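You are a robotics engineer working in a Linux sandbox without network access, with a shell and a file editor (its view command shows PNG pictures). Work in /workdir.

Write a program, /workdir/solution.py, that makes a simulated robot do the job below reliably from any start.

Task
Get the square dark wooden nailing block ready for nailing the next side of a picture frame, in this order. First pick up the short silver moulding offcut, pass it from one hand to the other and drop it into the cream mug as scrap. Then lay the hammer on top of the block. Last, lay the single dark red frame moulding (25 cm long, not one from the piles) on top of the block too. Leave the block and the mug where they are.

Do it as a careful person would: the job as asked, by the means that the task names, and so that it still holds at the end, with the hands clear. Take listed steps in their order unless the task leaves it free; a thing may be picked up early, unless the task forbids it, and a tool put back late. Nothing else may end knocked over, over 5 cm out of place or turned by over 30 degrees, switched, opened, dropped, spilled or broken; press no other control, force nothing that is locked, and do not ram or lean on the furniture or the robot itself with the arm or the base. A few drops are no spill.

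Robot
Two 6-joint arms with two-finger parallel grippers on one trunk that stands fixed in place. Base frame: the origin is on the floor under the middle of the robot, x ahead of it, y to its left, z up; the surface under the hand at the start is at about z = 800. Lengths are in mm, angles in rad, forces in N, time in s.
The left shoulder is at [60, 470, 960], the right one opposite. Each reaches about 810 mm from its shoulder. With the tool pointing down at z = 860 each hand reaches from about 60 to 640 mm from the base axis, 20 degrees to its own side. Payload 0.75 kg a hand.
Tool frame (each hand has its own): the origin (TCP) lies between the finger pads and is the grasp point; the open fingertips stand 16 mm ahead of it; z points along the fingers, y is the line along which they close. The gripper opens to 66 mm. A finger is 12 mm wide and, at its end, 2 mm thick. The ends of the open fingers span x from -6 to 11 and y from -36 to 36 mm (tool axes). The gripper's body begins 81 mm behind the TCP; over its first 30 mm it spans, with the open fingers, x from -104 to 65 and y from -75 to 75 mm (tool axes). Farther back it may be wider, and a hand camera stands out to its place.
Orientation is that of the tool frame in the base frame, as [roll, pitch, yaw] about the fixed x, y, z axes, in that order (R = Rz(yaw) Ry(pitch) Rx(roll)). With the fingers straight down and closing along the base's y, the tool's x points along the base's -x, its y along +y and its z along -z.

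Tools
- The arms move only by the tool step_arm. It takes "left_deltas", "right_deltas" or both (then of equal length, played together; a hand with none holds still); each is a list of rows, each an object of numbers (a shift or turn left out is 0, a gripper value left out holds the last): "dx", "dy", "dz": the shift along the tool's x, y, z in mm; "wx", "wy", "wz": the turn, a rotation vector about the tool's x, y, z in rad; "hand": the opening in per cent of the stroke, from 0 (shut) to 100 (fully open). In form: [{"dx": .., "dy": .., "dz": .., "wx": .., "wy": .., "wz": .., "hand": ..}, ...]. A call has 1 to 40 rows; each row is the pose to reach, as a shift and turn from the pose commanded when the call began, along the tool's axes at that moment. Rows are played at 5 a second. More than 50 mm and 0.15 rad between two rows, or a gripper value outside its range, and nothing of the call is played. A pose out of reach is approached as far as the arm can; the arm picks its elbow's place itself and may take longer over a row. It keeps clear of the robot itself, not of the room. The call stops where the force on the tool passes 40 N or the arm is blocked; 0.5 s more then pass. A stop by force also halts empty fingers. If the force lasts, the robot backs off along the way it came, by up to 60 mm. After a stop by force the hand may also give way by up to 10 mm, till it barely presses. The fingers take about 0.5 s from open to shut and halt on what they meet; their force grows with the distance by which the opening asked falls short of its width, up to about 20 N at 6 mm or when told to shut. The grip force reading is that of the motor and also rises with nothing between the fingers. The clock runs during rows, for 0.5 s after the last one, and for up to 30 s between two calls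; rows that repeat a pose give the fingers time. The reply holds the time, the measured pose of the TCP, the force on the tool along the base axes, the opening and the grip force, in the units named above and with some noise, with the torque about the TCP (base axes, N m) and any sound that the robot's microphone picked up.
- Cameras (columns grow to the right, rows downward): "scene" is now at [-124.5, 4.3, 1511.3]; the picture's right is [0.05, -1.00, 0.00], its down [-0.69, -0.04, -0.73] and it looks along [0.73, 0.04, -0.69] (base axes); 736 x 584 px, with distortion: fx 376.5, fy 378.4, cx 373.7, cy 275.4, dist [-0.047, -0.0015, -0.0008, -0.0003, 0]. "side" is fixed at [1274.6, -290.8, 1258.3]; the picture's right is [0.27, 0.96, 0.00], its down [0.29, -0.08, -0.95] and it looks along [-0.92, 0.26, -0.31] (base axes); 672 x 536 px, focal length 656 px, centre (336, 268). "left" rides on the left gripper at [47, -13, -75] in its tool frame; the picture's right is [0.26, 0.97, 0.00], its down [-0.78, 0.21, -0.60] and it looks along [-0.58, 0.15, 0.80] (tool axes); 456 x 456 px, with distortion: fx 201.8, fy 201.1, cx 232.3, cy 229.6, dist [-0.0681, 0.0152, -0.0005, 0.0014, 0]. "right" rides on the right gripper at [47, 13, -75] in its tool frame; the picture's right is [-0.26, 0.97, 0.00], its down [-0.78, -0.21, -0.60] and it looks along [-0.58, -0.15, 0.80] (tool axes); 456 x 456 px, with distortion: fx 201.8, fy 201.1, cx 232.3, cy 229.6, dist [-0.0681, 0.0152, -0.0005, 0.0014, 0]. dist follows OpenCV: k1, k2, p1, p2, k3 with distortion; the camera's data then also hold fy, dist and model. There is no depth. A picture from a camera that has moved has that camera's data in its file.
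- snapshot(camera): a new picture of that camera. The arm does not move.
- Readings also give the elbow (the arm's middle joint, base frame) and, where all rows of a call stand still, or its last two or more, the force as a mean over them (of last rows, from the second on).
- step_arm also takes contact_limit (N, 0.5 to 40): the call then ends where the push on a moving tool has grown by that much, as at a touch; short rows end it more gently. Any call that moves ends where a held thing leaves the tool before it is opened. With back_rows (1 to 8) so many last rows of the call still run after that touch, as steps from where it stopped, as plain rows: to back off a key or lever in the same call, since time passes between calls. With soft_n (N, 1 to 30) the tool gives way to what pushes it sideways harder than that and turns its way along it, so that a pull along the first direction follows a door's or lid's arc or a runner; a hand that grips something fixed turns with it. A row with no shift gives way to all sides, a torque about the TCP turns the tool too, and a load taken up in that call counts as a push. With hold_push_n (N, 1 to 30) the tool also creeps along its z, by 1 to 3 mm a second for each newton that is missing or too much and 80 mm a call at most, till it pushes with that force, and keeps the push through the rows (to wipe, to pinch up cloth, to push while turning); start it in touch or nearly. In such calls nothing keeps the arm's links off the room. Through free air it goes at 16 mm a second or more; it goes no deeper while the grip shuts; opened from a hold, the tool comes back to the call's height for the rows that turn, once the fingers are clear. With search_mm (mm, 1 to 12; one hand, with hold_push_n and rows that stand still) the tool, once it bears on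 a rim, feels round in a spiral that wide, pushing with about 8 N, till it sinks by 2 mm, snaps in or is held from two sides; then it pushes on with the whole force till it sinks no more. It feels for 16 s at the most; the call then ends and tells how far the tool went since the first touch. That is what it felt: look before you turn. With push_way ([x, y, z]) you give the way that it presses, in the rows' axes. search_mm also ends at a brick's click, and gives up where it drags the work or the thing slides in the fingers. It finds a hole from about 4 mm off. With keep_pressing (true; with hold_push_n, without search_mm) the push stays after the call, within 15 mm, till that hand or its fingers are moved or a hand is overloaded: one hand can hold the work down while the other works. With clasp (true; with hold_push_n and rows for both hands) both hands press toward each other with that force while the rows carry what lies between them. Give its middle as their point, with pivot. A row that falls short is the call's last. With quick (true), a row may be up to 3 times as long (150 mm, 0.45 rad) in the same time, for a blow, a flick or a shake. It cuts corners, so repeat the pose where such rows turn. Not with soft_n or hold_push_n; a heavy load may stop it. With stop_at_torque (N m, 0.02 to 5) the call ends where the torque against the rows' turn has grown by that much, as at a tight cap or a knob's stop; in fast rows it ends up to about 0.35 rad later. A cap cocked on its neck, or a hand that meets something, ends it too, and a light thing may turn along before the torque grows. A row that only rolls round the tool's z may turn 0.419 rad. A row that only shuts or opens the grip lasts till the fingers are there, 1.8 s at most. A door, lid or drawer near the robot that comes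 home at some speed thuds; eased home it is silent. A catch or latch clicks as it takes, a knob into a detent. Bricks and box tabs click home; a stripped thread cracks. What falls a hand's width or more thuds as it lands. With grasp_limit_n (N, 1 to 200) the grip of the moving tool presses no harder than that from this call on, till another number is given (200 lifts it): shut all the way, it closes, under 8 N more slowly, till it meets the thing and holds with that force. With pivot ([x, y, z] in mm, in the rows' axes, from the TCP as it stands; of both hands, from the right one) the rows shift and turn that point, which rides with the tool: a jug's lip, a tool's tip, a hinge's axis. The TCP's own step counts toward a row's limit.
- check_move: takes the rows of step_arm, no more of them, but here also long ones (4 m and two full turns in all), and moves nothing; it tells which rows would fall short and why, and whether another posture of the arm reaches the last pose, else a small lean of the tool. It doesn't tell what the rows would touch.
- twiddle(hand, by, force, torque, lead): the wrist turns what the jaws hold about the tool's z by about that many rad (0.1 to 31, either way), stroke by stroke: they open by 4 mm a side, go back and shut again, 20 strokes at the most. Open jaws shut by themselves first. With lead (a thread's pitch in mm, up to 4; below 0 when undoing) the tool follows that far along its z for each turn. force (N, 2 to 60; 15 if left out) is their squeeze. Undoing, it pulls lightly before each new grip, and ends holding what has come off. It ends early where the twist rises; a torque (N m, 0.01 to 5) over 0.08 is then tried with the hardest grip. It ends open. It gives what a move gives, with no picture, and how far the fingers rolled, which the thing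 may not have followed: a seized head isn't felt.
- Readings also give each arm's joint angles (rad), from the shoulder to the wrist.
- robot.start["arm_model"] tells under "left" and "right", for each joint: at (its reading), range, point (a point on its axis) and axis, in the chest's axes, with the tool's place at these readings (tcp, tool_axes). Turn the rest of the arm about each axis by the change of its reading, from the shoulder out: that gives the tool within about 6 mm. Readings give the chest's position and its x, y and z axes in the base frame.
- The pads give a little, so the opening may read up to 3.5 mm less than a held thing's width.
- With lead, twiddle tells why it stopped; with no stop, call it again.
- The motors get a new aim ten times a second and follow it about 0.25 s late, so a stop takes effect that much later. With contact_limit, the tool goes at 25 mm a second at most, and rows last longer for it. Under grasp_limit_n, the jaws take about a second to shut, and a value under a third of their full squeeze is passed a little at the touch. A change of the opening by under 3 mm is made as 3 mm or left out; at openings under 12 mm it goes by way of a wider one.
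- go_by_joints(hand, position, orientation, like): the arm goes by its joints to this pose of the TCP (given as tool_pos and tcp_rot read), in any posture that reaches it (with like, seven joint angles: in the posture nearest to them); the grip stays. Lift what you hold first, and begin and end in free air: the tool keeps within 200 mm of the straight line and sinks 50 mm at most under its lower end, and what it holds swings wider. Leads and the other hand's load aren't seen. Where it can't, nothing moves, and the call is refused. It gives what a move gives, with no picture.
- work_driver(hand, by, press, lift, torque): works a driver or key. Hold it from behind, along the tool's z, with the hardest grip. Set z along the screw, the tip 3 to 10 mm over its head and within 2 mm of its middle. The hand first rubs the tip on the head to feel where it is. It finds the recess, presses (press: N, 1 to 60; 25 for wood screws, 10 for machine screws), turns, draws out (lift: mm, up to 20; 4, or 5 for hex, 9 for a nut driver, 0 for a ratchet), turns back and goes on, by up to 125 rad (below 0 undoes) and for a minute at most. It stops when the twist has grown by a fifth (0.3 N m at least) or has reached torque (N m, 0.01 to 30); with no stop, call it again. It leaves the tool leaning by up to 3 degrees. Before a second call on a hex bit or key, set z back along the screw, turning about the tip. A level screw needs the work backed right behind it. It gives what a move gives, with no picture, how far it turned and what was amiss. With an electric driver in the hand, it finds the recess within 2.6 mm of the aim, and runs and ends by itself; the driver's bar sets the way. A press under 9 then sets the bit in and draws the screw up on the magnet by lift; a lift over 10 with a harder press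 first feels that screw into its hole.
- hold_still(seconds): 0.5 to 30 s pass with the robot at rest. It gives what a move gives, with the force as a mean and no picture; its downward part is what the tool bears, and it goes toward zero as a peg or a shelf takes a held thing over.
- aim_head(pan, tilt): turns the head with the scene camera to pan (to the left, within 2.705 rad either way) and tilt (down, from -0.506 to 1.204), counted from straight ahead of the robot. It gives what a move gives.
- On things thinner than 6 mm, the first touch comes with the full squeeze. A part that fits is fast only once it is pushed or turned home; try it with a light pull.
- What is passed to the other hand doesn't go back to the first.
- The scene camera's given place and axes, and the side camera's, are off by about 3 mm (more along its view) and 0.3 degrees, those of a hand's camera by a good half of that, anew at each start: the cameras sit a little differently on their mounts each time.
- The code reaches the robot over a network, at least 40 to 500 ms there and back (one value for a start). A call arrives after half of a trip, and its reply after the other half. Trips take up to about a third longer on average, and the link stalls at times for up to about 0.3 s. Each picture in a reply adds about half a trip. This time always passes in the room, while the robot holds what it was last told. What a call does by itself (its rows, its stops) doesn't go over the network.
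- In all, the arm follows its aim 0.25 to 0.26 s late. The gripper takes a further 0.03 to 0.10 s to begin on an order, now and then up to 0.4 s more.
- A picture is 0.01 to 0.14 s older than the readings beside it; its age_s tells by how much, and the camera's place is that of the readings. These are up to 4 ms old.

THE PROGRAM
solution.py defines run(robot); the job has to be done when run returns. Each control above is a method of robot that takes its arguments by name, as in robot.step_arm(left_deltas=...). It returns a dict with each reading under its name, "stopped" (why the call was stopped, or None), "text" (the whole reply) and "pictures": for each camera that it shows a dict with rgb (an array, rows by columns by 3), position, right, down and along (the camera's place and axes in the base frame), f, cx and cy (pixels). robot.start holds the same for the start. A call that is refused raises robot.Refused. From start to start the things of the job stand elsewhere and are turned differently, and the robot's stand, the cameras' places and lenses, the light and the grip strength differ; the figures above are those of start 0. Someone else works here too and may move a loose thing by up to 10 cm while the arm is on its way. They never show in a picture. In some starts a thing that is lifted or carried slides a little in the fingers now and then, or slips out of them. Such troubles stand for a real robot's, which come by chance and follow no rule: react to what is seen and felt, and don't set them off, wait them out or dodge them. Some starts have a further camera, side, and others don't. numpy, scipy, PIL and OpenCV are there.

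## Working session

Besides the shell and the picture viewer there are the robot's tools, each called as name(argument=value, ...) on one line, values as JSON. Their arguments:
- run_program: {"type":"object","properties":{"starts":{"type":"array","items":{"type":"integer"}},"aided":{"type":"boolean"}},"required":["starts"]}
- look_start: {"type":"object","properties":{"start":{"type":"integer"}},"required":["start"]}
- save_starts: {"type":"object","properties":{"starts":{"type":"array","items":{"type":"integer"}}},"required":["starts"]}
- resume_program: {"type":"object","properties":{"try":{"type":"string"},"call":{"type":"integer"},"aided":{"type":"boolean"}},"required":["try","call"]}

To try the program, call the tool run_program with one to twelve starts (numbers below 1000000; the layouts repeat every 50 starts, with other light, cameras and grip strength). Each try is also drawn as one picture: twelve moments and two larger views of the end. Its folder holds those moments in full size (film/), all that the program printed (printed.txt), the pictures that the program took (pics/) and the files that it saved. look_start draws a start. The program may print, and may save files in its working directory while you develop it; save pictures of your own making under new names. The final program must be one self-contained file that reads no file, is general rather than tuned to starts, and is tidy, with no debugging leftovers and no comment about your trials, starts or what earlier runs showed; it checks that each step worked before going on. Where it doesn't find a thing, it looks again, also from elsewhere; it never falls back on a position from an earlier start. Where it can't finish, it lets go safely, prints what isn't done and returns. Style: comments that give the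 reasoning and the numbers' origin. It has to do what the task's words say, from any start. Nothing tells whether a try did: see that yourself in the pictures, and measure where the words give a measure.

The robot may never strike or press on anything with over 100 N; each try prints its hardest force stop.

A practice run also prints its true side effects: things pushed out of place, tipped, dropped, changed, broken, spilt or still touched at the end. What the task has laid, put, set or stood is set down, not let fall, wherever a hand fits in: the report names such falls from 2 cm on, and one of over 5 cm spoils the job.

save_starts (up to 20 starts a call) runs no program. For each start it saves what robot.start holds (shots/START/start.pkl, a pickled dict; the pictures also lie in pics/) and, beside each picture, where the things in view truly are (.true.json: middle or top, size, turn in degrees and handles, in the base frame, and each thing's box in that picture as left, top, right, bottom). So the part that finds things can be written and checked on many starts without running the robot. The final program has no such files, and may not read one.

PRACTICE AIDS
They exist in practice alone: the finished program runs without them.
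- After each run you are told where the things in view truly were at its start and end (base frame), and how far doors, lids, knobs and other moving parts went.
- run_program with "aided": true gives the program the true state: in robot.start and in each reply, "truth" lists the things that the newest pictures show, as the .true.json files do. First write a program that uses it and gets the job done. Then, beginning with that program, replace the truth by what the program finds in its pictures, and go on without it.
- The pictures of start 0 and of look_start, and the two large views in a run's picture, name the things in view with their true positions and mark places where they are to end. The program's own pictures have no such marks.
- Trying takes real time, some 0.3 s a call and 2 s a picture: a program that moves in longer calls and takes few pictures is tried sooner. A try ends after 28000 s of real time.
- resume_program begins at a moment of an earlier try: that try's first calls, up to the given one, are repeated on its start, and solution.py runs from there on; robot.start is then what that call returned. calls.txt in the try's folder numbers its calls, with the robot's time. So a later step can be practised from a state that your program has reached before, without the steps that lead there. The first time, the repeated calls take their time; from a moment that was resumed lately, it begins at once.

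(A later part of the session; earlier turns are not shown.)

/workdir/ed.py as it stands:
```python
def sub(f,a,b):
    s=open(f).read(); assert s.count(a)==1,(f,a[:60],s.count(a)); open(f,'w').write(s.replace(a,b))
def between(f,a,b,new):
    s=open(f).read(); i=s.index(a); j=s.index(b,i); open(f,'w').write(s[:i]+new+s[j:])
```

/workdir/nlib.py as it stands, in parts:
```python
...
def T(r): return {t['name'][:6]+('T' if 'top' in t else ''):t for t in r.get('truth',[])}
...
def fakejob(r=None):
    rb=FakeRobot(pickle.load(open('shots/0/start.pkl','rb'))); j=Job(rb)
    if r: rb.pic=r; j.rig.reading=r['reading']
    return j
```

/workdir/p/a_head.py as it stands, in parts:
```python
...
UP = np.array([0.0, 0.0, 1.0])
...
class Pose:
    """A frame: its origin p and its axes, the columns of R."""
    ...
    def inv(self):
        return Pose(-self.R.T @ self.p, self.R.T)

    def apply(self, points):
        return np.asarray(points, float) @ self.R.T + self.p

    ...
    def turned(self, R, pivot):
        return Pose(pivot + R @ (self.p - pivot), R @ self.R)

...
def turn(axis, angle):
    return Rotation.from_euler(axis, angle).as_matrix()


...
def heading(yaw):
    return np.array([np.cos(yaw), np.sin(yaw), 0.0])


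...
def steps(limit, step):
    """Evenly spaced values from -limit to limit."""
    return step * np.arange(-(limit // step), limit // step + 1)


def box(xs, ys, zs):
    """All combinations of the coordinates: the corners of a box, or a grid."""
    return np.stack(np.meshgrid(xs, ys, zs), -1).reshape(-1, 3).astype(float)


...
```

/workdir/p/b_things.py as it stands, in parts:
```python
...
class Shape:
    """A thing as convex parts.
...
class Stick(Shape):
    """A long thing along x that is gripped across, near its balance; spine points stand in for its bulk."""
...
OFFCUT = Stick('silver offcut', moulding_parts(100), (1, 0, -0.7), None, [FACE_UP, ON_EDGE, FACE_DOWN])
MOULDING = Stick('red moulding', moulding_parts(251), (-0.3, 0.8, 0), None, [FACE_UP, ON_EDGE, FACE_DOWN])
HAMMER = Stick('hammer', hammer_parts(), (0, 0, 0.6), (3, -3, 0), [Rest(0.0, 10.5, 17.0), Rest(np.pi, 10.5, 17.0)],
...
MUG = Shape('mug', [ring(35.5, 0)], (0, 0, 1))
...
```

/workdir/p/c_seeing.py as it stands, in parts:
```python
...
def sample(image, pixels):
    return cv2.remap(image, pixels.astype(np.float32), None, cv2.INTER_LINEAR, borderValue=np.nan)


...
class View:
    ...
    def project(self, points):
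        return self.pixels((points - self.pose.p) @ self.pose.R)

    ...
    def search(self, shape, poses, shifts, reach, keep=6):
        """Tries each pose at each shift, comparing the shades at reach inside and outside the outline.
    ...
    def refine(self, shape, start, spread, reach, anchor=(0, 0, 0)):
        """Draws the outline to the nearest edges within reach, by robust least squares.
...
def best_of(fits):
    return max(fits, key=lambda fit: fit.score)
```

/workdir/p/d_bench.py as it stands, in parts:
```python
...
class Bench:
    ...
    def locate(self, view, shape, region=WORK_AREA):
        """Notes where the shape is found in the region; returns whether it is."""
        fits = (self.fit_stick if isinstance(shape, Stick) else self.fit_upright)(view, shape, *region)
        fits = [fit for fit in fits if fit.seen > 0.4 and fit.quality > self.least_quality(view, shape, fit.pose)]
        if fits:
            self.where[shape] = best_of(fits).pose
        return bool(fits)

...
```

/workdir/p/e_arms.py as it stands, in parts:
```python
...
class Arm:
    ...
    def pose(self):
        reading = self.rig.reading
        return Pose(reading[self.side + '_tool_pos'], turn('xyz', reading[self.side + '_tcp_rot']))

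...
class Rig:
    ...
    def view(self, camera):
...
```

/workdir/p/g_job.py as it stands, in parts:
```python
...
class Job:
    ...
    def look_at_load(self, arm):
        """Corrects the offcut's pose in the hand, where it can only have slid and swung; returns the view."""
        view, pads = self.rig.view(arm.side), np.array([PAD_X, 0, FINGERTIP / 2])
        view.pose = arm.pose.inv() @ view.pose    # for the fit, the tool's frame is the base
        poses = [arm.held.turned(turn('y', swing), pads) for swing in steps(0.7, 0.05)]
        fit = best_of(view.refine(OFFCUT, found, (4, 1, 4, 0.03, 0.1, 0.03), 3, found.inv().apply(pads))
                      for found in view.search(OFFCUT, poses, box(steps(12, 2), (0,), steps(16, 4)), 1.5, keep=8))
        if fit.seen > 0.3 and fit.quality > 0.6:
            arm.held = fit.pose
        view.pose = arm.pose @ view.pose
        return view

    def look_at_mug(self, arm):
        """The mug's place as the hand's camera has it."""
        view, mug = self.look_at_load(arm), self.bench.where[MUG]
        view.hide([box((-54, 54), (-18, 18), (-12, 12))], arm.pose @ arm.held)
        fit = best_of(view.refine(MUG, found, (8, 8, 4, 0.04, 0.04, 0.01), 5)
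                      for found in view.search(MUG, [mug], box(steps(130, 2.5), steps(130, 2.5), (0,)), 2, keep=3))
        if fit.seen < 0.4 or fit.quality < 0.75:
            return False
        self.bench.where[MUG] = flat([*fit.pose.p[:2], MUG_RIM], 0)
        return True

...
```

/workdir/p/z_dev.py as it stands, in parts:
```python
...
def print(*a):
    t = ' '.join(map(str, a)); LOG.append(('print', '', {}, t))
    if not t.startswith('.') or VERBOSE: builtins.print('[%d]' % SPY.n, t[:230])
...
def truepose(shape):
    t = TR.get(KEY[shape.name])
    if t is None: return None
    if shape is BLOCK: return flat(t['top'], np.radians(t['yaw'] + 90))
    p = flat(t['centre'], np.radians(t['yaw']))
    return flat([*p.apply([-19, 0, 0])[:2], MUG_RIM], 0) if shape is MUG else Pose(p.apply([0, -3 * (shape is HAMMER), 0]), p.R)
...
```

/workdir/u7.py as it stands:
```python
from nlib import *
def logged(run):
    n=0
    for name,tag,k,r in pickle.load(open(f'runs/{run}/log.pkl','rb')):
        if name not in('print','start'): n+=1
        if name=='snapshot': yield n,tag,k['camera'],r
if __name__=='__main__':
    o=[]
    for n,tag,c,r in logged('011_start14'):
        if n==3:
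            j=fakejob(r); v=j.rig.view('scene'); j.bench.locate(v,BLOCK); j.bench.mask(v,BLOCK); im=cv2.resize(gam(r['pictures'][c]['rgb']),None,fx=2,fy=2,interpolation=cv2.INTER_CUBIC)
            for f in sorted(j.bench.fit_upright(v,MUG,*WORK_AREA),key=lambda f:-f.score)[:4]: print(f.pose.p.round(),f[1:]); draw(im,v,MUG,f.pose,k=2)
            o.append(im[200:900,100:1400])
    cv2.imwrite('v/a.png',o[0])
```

View /workdir/v/m.png

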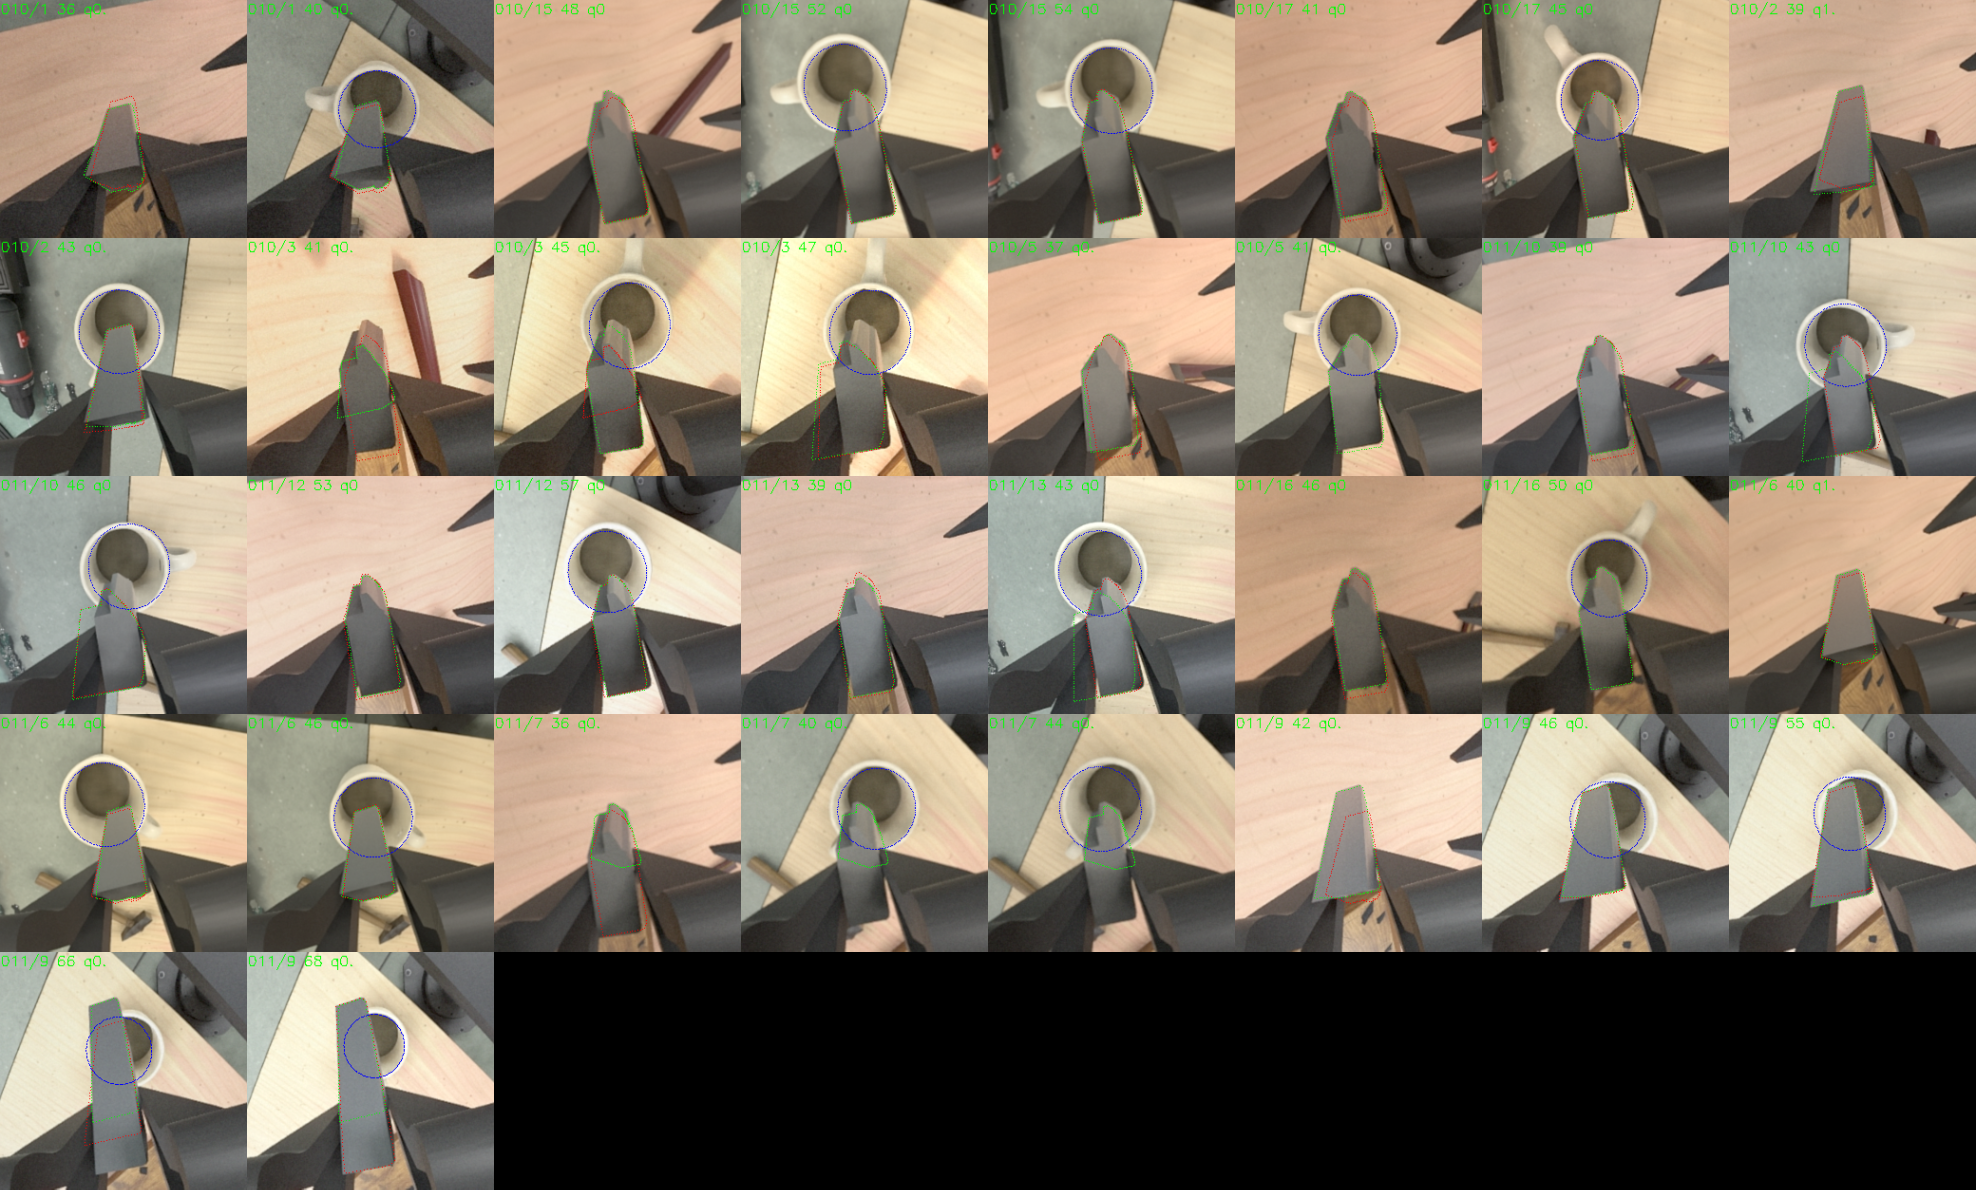

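```bash
cd /workdir && python - <<'E'
from ed import *
f='p/g_job.py'
between(f,'''        poses = [arm.held.turned(turn('y', swing)''','''            arm.held = fit.pose''','''        poses = [arm.held.turned(turn('y', swing), pads) for swing in steps(0.35, 0.05)]
        fits = [view.refine(HELD_OFFCUT, found, (4, 1, 4, 0.03, 0.1, 0.03), 3, found.inv().apply(pads)) for found in
                [arm.held] + view.search(HELD_OFFCUT, poses, box(steps(12, 2), (0,), steps(12, 4)), 1.5, keep=8)]
        ends = [(-OFFCUT.half, 0, 0), (OFFCUT.half, 0, 0)]
        fit = best_of(fit._replace(score=fit.score - 0.003 * np.linalg.norm(fit.pose.apply(ends) - arm.held.apply(ends)))
                      for fit in fits)
        if fit.seen > 0.3 and fit.quality > 0.75:
''')
sub(f,"if fit.seen < 0.4 or fit.quality < 0.75:","if fit.seen < 0.3 or fit.quality < 0.8:")
sub('p/b_things.py','''MOULDING = Stick(''','''HELD_OFFCUT = Shape(OFFCUT.name, OFFCUT.parts, (0.8, 0, -0.2))    # held up, its sides mirror the table's hue
MOULDING = Stick(''')
E
python u10.py '0[01][0189]*' | sed 's/ [0-9.]*s$//'
```

```text
008/0 39 q1.00/0.4 end [ 9.  1. 81.] swing 2
008/0 43 q0.55/0.4 end [ 9.  1. 81.] swing 2 mug True q0.94/0.7 relerr [-1.  0.  4.]
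008/11 44 q0.95/0.4 end [-3.  2. 71.] swing -4
008/11 48 q0.77/0.4 end [-5.  0. 71.] swing -5 mug True q1.00/0.7 relerr [ 2. -5. -1.]
008/11 50 q0.77/0.4 end [-6.  0. 73.] swing -6 mug True q1.00/0.7 relerr [ 4. -7. -4.]
008/15 36 q1.00/0.4 end [14. -2. 76.] swing 4
008/15 40 q0.61/0.4 end [14. -2. 76.] swing 4 mug True q1.00/0.7 relerr [-4.  5.  0.]
008/15 42 q0.58/0.4 end [14. -2. 76.] swing 4 mug True q1.00/0.7 relerr [-1.  6.  1.]
008/17 39 q0.98/0.4 end [12. -1. 74.] swing -1
008/17 43 q0.60/0.5 end [12. -1. 74.] swing -1 mug True q1.00/0.6 relerr [-7.  4.  8.]
008/3 36 q0.91/0.4 end [14.  2. 72.] swing 4
008/3 40 q0.65/0.4 end [14.  2. 72.] swing 4 mug True q0.99/0.7 relerr [ 2. -4. -0.]
008/3 42 q0.59/0.4 end [14.  2. 72.] swing 4 mug True q1.00/0.7 relerr [ 4. -5.  0.]
008/37 42 q0.97/0.4 end [ 5. -0. 76.] swing -5
008/37 46 q0.68/0.4 end [ 5. -0. 76.] swing -5 mug True q0.95/0.6 relerr [-0. -3.  8.]
008/37 51 q0.68/0.4 end [ 5. -0. 76.] swing -5 mug True q1.00/0.7 relerr [-1. -4.  8.]
008/4 37 q0.98/0.4 end [ 7.  0. 76.] swing -1
008/4 41 q0.47/0.5 end [ 7.  0. 76.] swing -1 mug True q0.96/0.6 relerr [-6. -1.  0.]
008/4 47 q0.46/0.4 end [ 7.  0. 76.] swing -1 mug True q1.00/0.7 relerr [-9. -2.  0.]
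008/8 41 q1.00/0.4 end [ 2.  1. 74.] swing 1
008/8 45 q0.72/0.4 end [ 2.  1. 74.] swing 1 mug True q1.00/0.7 relerr [ 1. -4.  4.]
009/15 41 q1.00/0.4 end [11. -2. 75.] swing 3
009/15 45 q0.57/0.4 end [11. -2. 75.] swing 3 mug True q1.00/0.7 relerr [-3.  5. -1.]
009/15 47 q0.56/0.4 end [11. -2. 75.] swing 3 mug True q1.00/0.7 relerr [-0.  5. -0.]
009/17 73 q0.99/0.4 end [10.  1. 73.] swing -1
009/17 77 q0.52/0.4 end [10.  1. 73.] swing -1 mug True q1.00/0.6 relerr [-5.  7. -2.]
009/3 39 q0.87/0.5 end [20.  1. 76.] swing 6
009/3 43 q0.75/0.5 end [20.  1. 76.] swing 6 mug True q0.98/0.6 relerr [ 2. -3. -2.]
009/3 45 q0.66/0.4 end [20.  1. 76.] swing 6 mug True q1.00/0.6 relerr [ 5. -3. -2.]
009/8 39 q0.78/0.6 end [ 8. -2. 74.] swing -2
009/8 43 q0.58/0.5 end [ 8. -2. 74.] swing -2 mug True q1.00/0.6 relerr [ 2. -6. -9.]
010/1 36 q0.99/0.4 end [-5. -4. 74.] swing -4
010/1 40 q0.75/0.4 end [-7. -4. 76.] swing -5 mug True q1.00/0.6 relerr [ 1.  0. -0.]
010/15 48 q1.00/0.4 end [14. -2. 74.] swing 4
010/15 52 q0.60/0.4 end [14. -2. 74.] swing 4 mug True q1.00/0.7 relerr [-3.  6. -0.]
010/15 54 q0.57/0.4 end [14. -2. 74.] swing 4 mug True q1.00/0.7 relerr [-2.  5.  0.]
010/17 41 q0.98/0.4 end [10. -1. 75.] swing -0
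010/17 45 q0.50/0.4 end [10. -1. 75.] swing -0 mug True q1.00/0.6 relerr [-5.  6. -2.]
010/2 39 q1.00/0.4 end [ 8.  1. 71.] swing 6
010/2 43 q0.82/0.6 end [30.  1. 78.] swing 23 mug True q0.93/0.6 relerr [ -6.  -3. -13.]
010/3 41 q0.89/0.4 end [19.  2. 77.] swing 6
010/3 45 q0.76/0.4 end [16.  0. 77.] swing 5 mug True q0.98/0.7 relerr [ 3. -4. -2.]
010/3 47 q0.64/0.4 end [16.  0. 77.] swing 5 mug True q1.00/0.6 relerr [ 6. -4. -2.]
010/5 37 q0.97/0.4 end [ 5.  3. 75.] swing -5
010/5 41 q0.51/0.3 end [ 5.  3. 75.] swing -5 mug True q1.00/0.7 relerr [-4.  3.  1.]
011/10 39 q0.98/0.4 end [ 6. -1. 77.] swing -2
011/10 43 q0.55/0.5 end [ 6. -1. 77.] swing -2 mug True q1.00/0.6 relerr [-2.  1. -1.]
011/10 46 q0.49/0.4 end [ 6. -1. 77.] swing -2 mug True q1.00/0.7 relerr [-2.  2. -1.]
011/12 53 q1.00/0.4 end [ 5. -0. 78.] swing -1
011/12 57 q0.60/0.4 end [ 5. -0. 78.] swing -1 mug True q1.00/0.7 relerr [-6.  4. -4.]
011/13 39 q1.00/0.4 end [ 2. -1. 77.] swing -3
011/13 43 q0.44/0.3 end [ 2. -1. 77.] swing -3 mug True q0.98/0.7 relerr [-3.  0. -1.]
011/16 46 q1.00/0.4 end [ 9.  2. 79.] swing 1
011/16 50 q0.46/0.4 end [ 9.  2. 79.] swing 1 mug True q1.00/0.6 relerr [ 1. -1. -4.]
011/6 40 q1.00/0.5 end [ 2. -2. 76.] swing 2
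011/6 44 q0.77/0.4 end [ 1. -1. 76.] swing 0 mug True q1.00/0.7 relerr [  4.   6. -10.]
011/6 46 q0.74/0.5 end [ 5. -1. 78.] swing 6 mug True q0.98/0.7 relerr [ 5.  6. -8.]
011/7 36 q0.97/0.4 end [14.  1. 74.] swing 4
011/7 40 q0.57/0.4 end [14.  1. 74.] swing 4 mug True q1.00/0.6 relerr [-1. -5.  8.]
011/7 44 q0.51/0.4 end [14.  1. 74.] swing 4 mug True q1.00/0.7 relerr [ 0. -2.  9.]
011/9 42 q0.97/0.5 end [18. -0. 66.] swing 7
011/9 46 q0.62/0.5 end [18. -0. 66.] swing 7 mug True q1.00/0.4 relerr [-2. -4.  4.]
011/9 55 q0.69/0.7 end [18. -0. 66.] swing 7 mug True q1.00/0.4 relerr [-1. -5.  4.]
011/9 66 q0.85/0.5 end [35. -1. 62.] swing 26 mug True q1.00/0.4 relerr [ 1. -4.  0.]
011/9 68 q0.89/0.5 end [34. -1. 63.] swing 26 mug True q1.00/0.4 relerr [ 1. -5.  0.]
```

View /workdir/v/m.png

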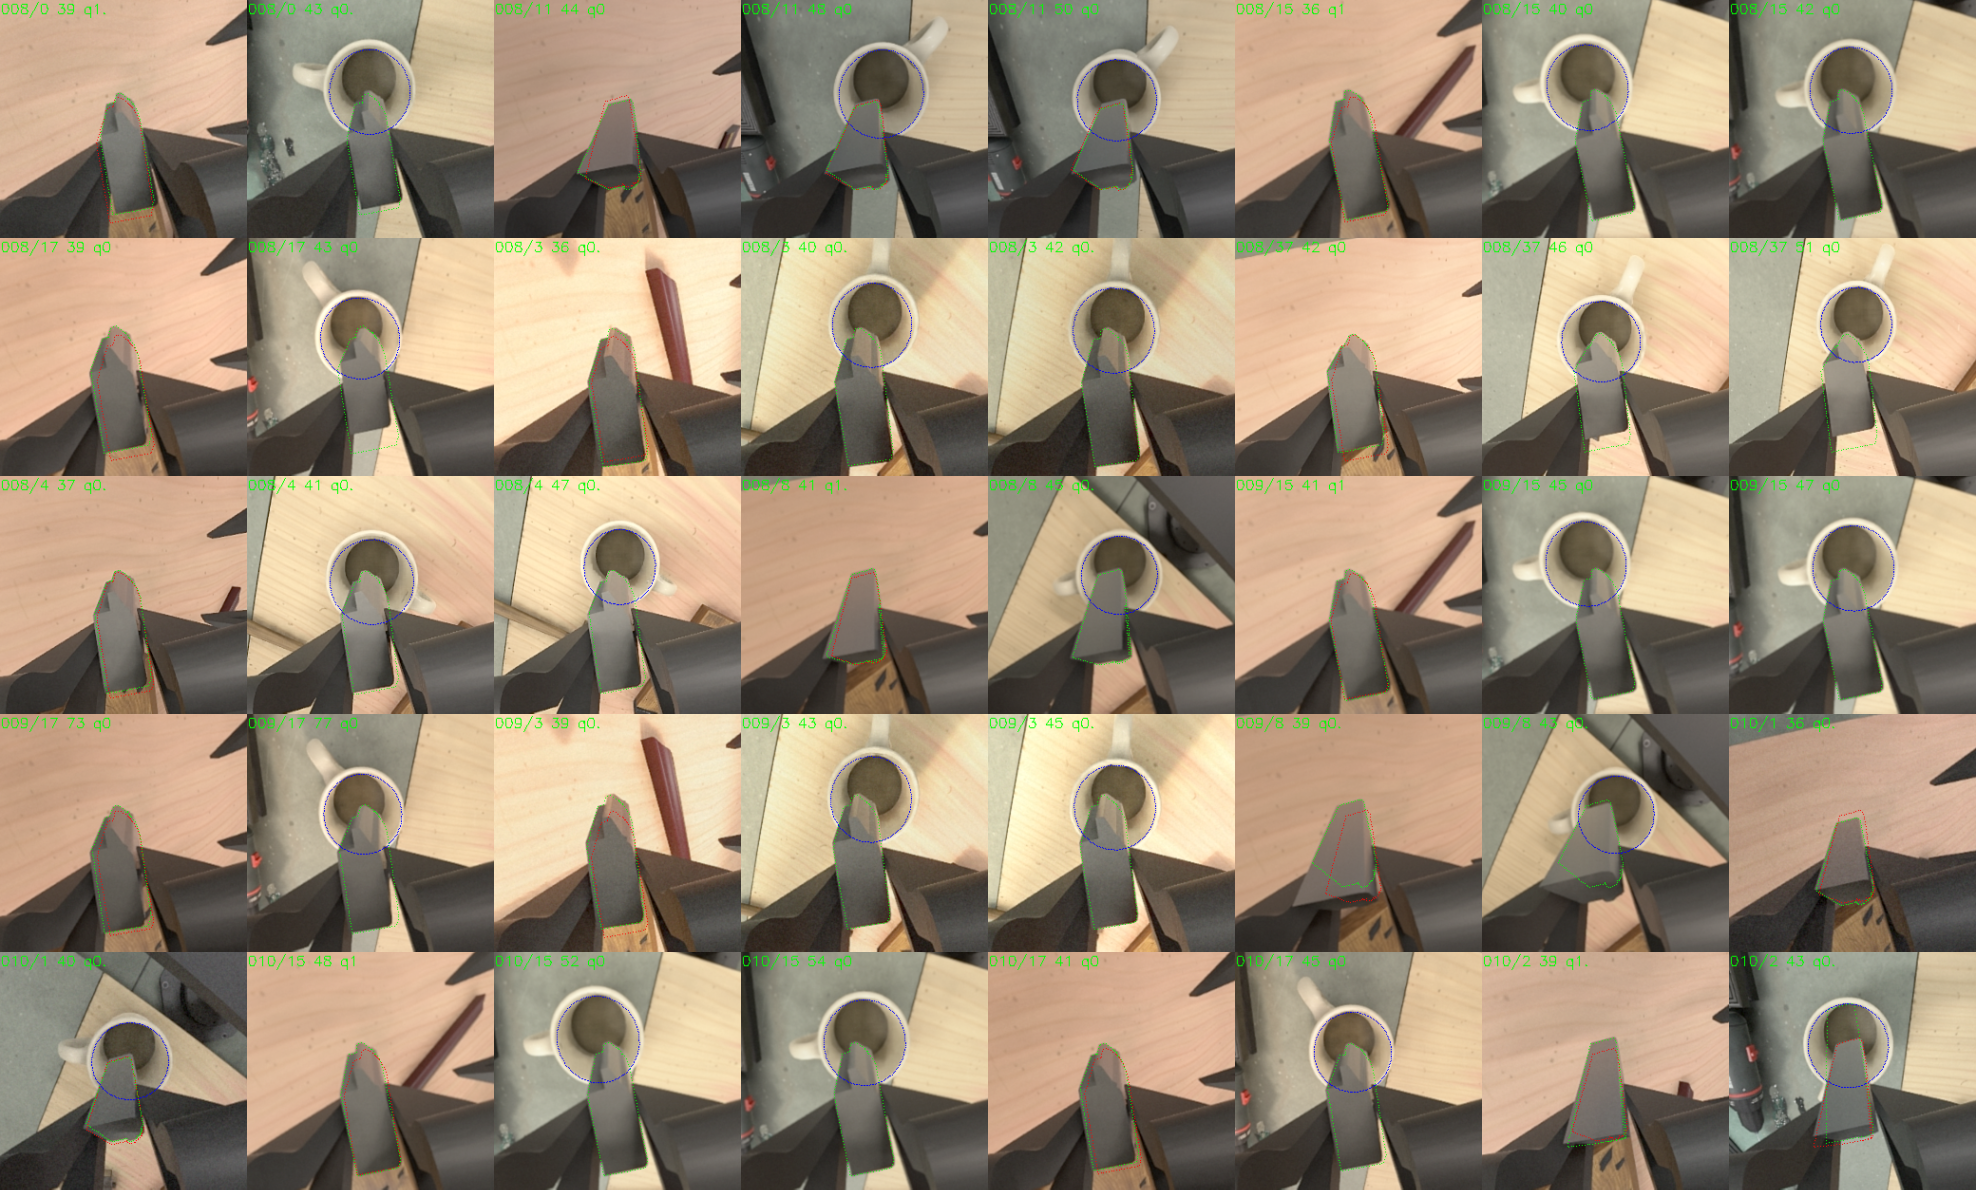

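```bash
cd /workdir && cat > u11.py <<'E'
# offcut across the rim? model fit on all logged surveys
from u7 import *
for d in sorted(glob.glob('runs/0[01][0189]*')):
    S=[(n,r) for n,tag,c,r in logged(d[5:]) if tag=='survey']; line=d[5:].replace('_start','/')
    for n,r in S[:1]+S[-1:]:
        j=fakejob(r); v=j.rig.view('scene'); TR=T(r); j.bench.where[MUG]=truepose(MUG,TR); ok=j.bench.locate(v,MUG); m=j.bench.where[MUG]
        fits=[]
        for rest in OFFCUT.rests:
            poses=[Pose(m.p+rest.height*UP,turn('z',y)@turn('x',rest.roll)) for y in steps(np.pi,.15)]
            fits+=[v.refine(OFFCUT,f,(4,4,1,.01,.01,.1),5) for f in v.search(OFFCUT,poses,box(steps(24,3),steps(24,3),(0,)),3,keep=3)]
        f=best_of(fits)
        az=np.arctan2(*(v.pose.p-m.p)[1::-1]); pts=np.array([[m.p+q*heading(az+a) for q in range(34,42)] for a in steps(1.9,.1)])
        rim=sample(v.log[...,0].copy(),v.project(pts)).max(axis=1)
        if n==S[0][0]: rim0=rim
        line+=' | %s q%.2f drop %.2f'%(ok,f.quality,np.sort(rim0-rim)[-3])
    print(line)
E
python u11.py
```

```text
008/0 | True q0.40 drop 0.00 | True q0.51 drop 0.02
008/11 | True q0.29 drop 0.00 | True q0.45 drop 0.04
008/15 | True q0.31 drop 0.00 | True q0.38 drop 0.04
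008/17 | True q0.16 drop 0.00 | True q0.35 drop 0.07
008/3 | True q0.48 drop 0.00 | True q0.55 drop 0.04
008/37 | True q0.51 drop 0.00 | True q0.43 drop 0.01
008/4 | True q0.46 drop 0.00 | True q0.54 drop 0.02
008/8 | True q0.44 drop 0.00 | True q0.56 drop 0.05
009/15 | True q0.30 drop 0.00 | True q0.35 drop 0.02
009/17 | True q0.18 drop 0.00 | True q0.39 drop 0.04
009/3 | True q0.48 drop 0.00 | True q0.55 drop 0.05
009/8 | True q0.45 drop 0.00 | True q0.57 drop 0.05
010/1 | True q0.44 drop 0.00 | True q0.54 drop 0.04
010/15 | True q0.30 drop 0.00 | True q0.35 drop 0.02
010/17 | True q0.16 drop 0.00 | True q0.37 drop 0.04
010/2 | True q0.30 drop 0.00 | True q0.50 drop 0.04
010/3 | True q0.48 drop 0.00 | True q0.53 drop 0.03
010/5 | True q0.40 drop 0.00 | True q0.49 drop 0.03
011/10 | True q0.45 drop 0.00 | True q0.46 drop 0.02
011/12 | True q0.35 drop 0.00 | True q0.45 drop 0.02
011/13 | True q0.43 drop 0.00 | True q0.54 drop 0.01
011/14 | True q0.51 drop 0.00 | True q0.50 drop 0.02
011/16 | True q0.43 drop 0.00 | True q0.54 drop 0.03
011/6 | True q0.33 drop 0.00 | True q0.61 drop 0.05
011/7 | True q0.41 drop 0.00 | True q0.50 drop 0.06
011/9 | True q0.48 drop 0.00 | True q0.90 drop 0.41
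```

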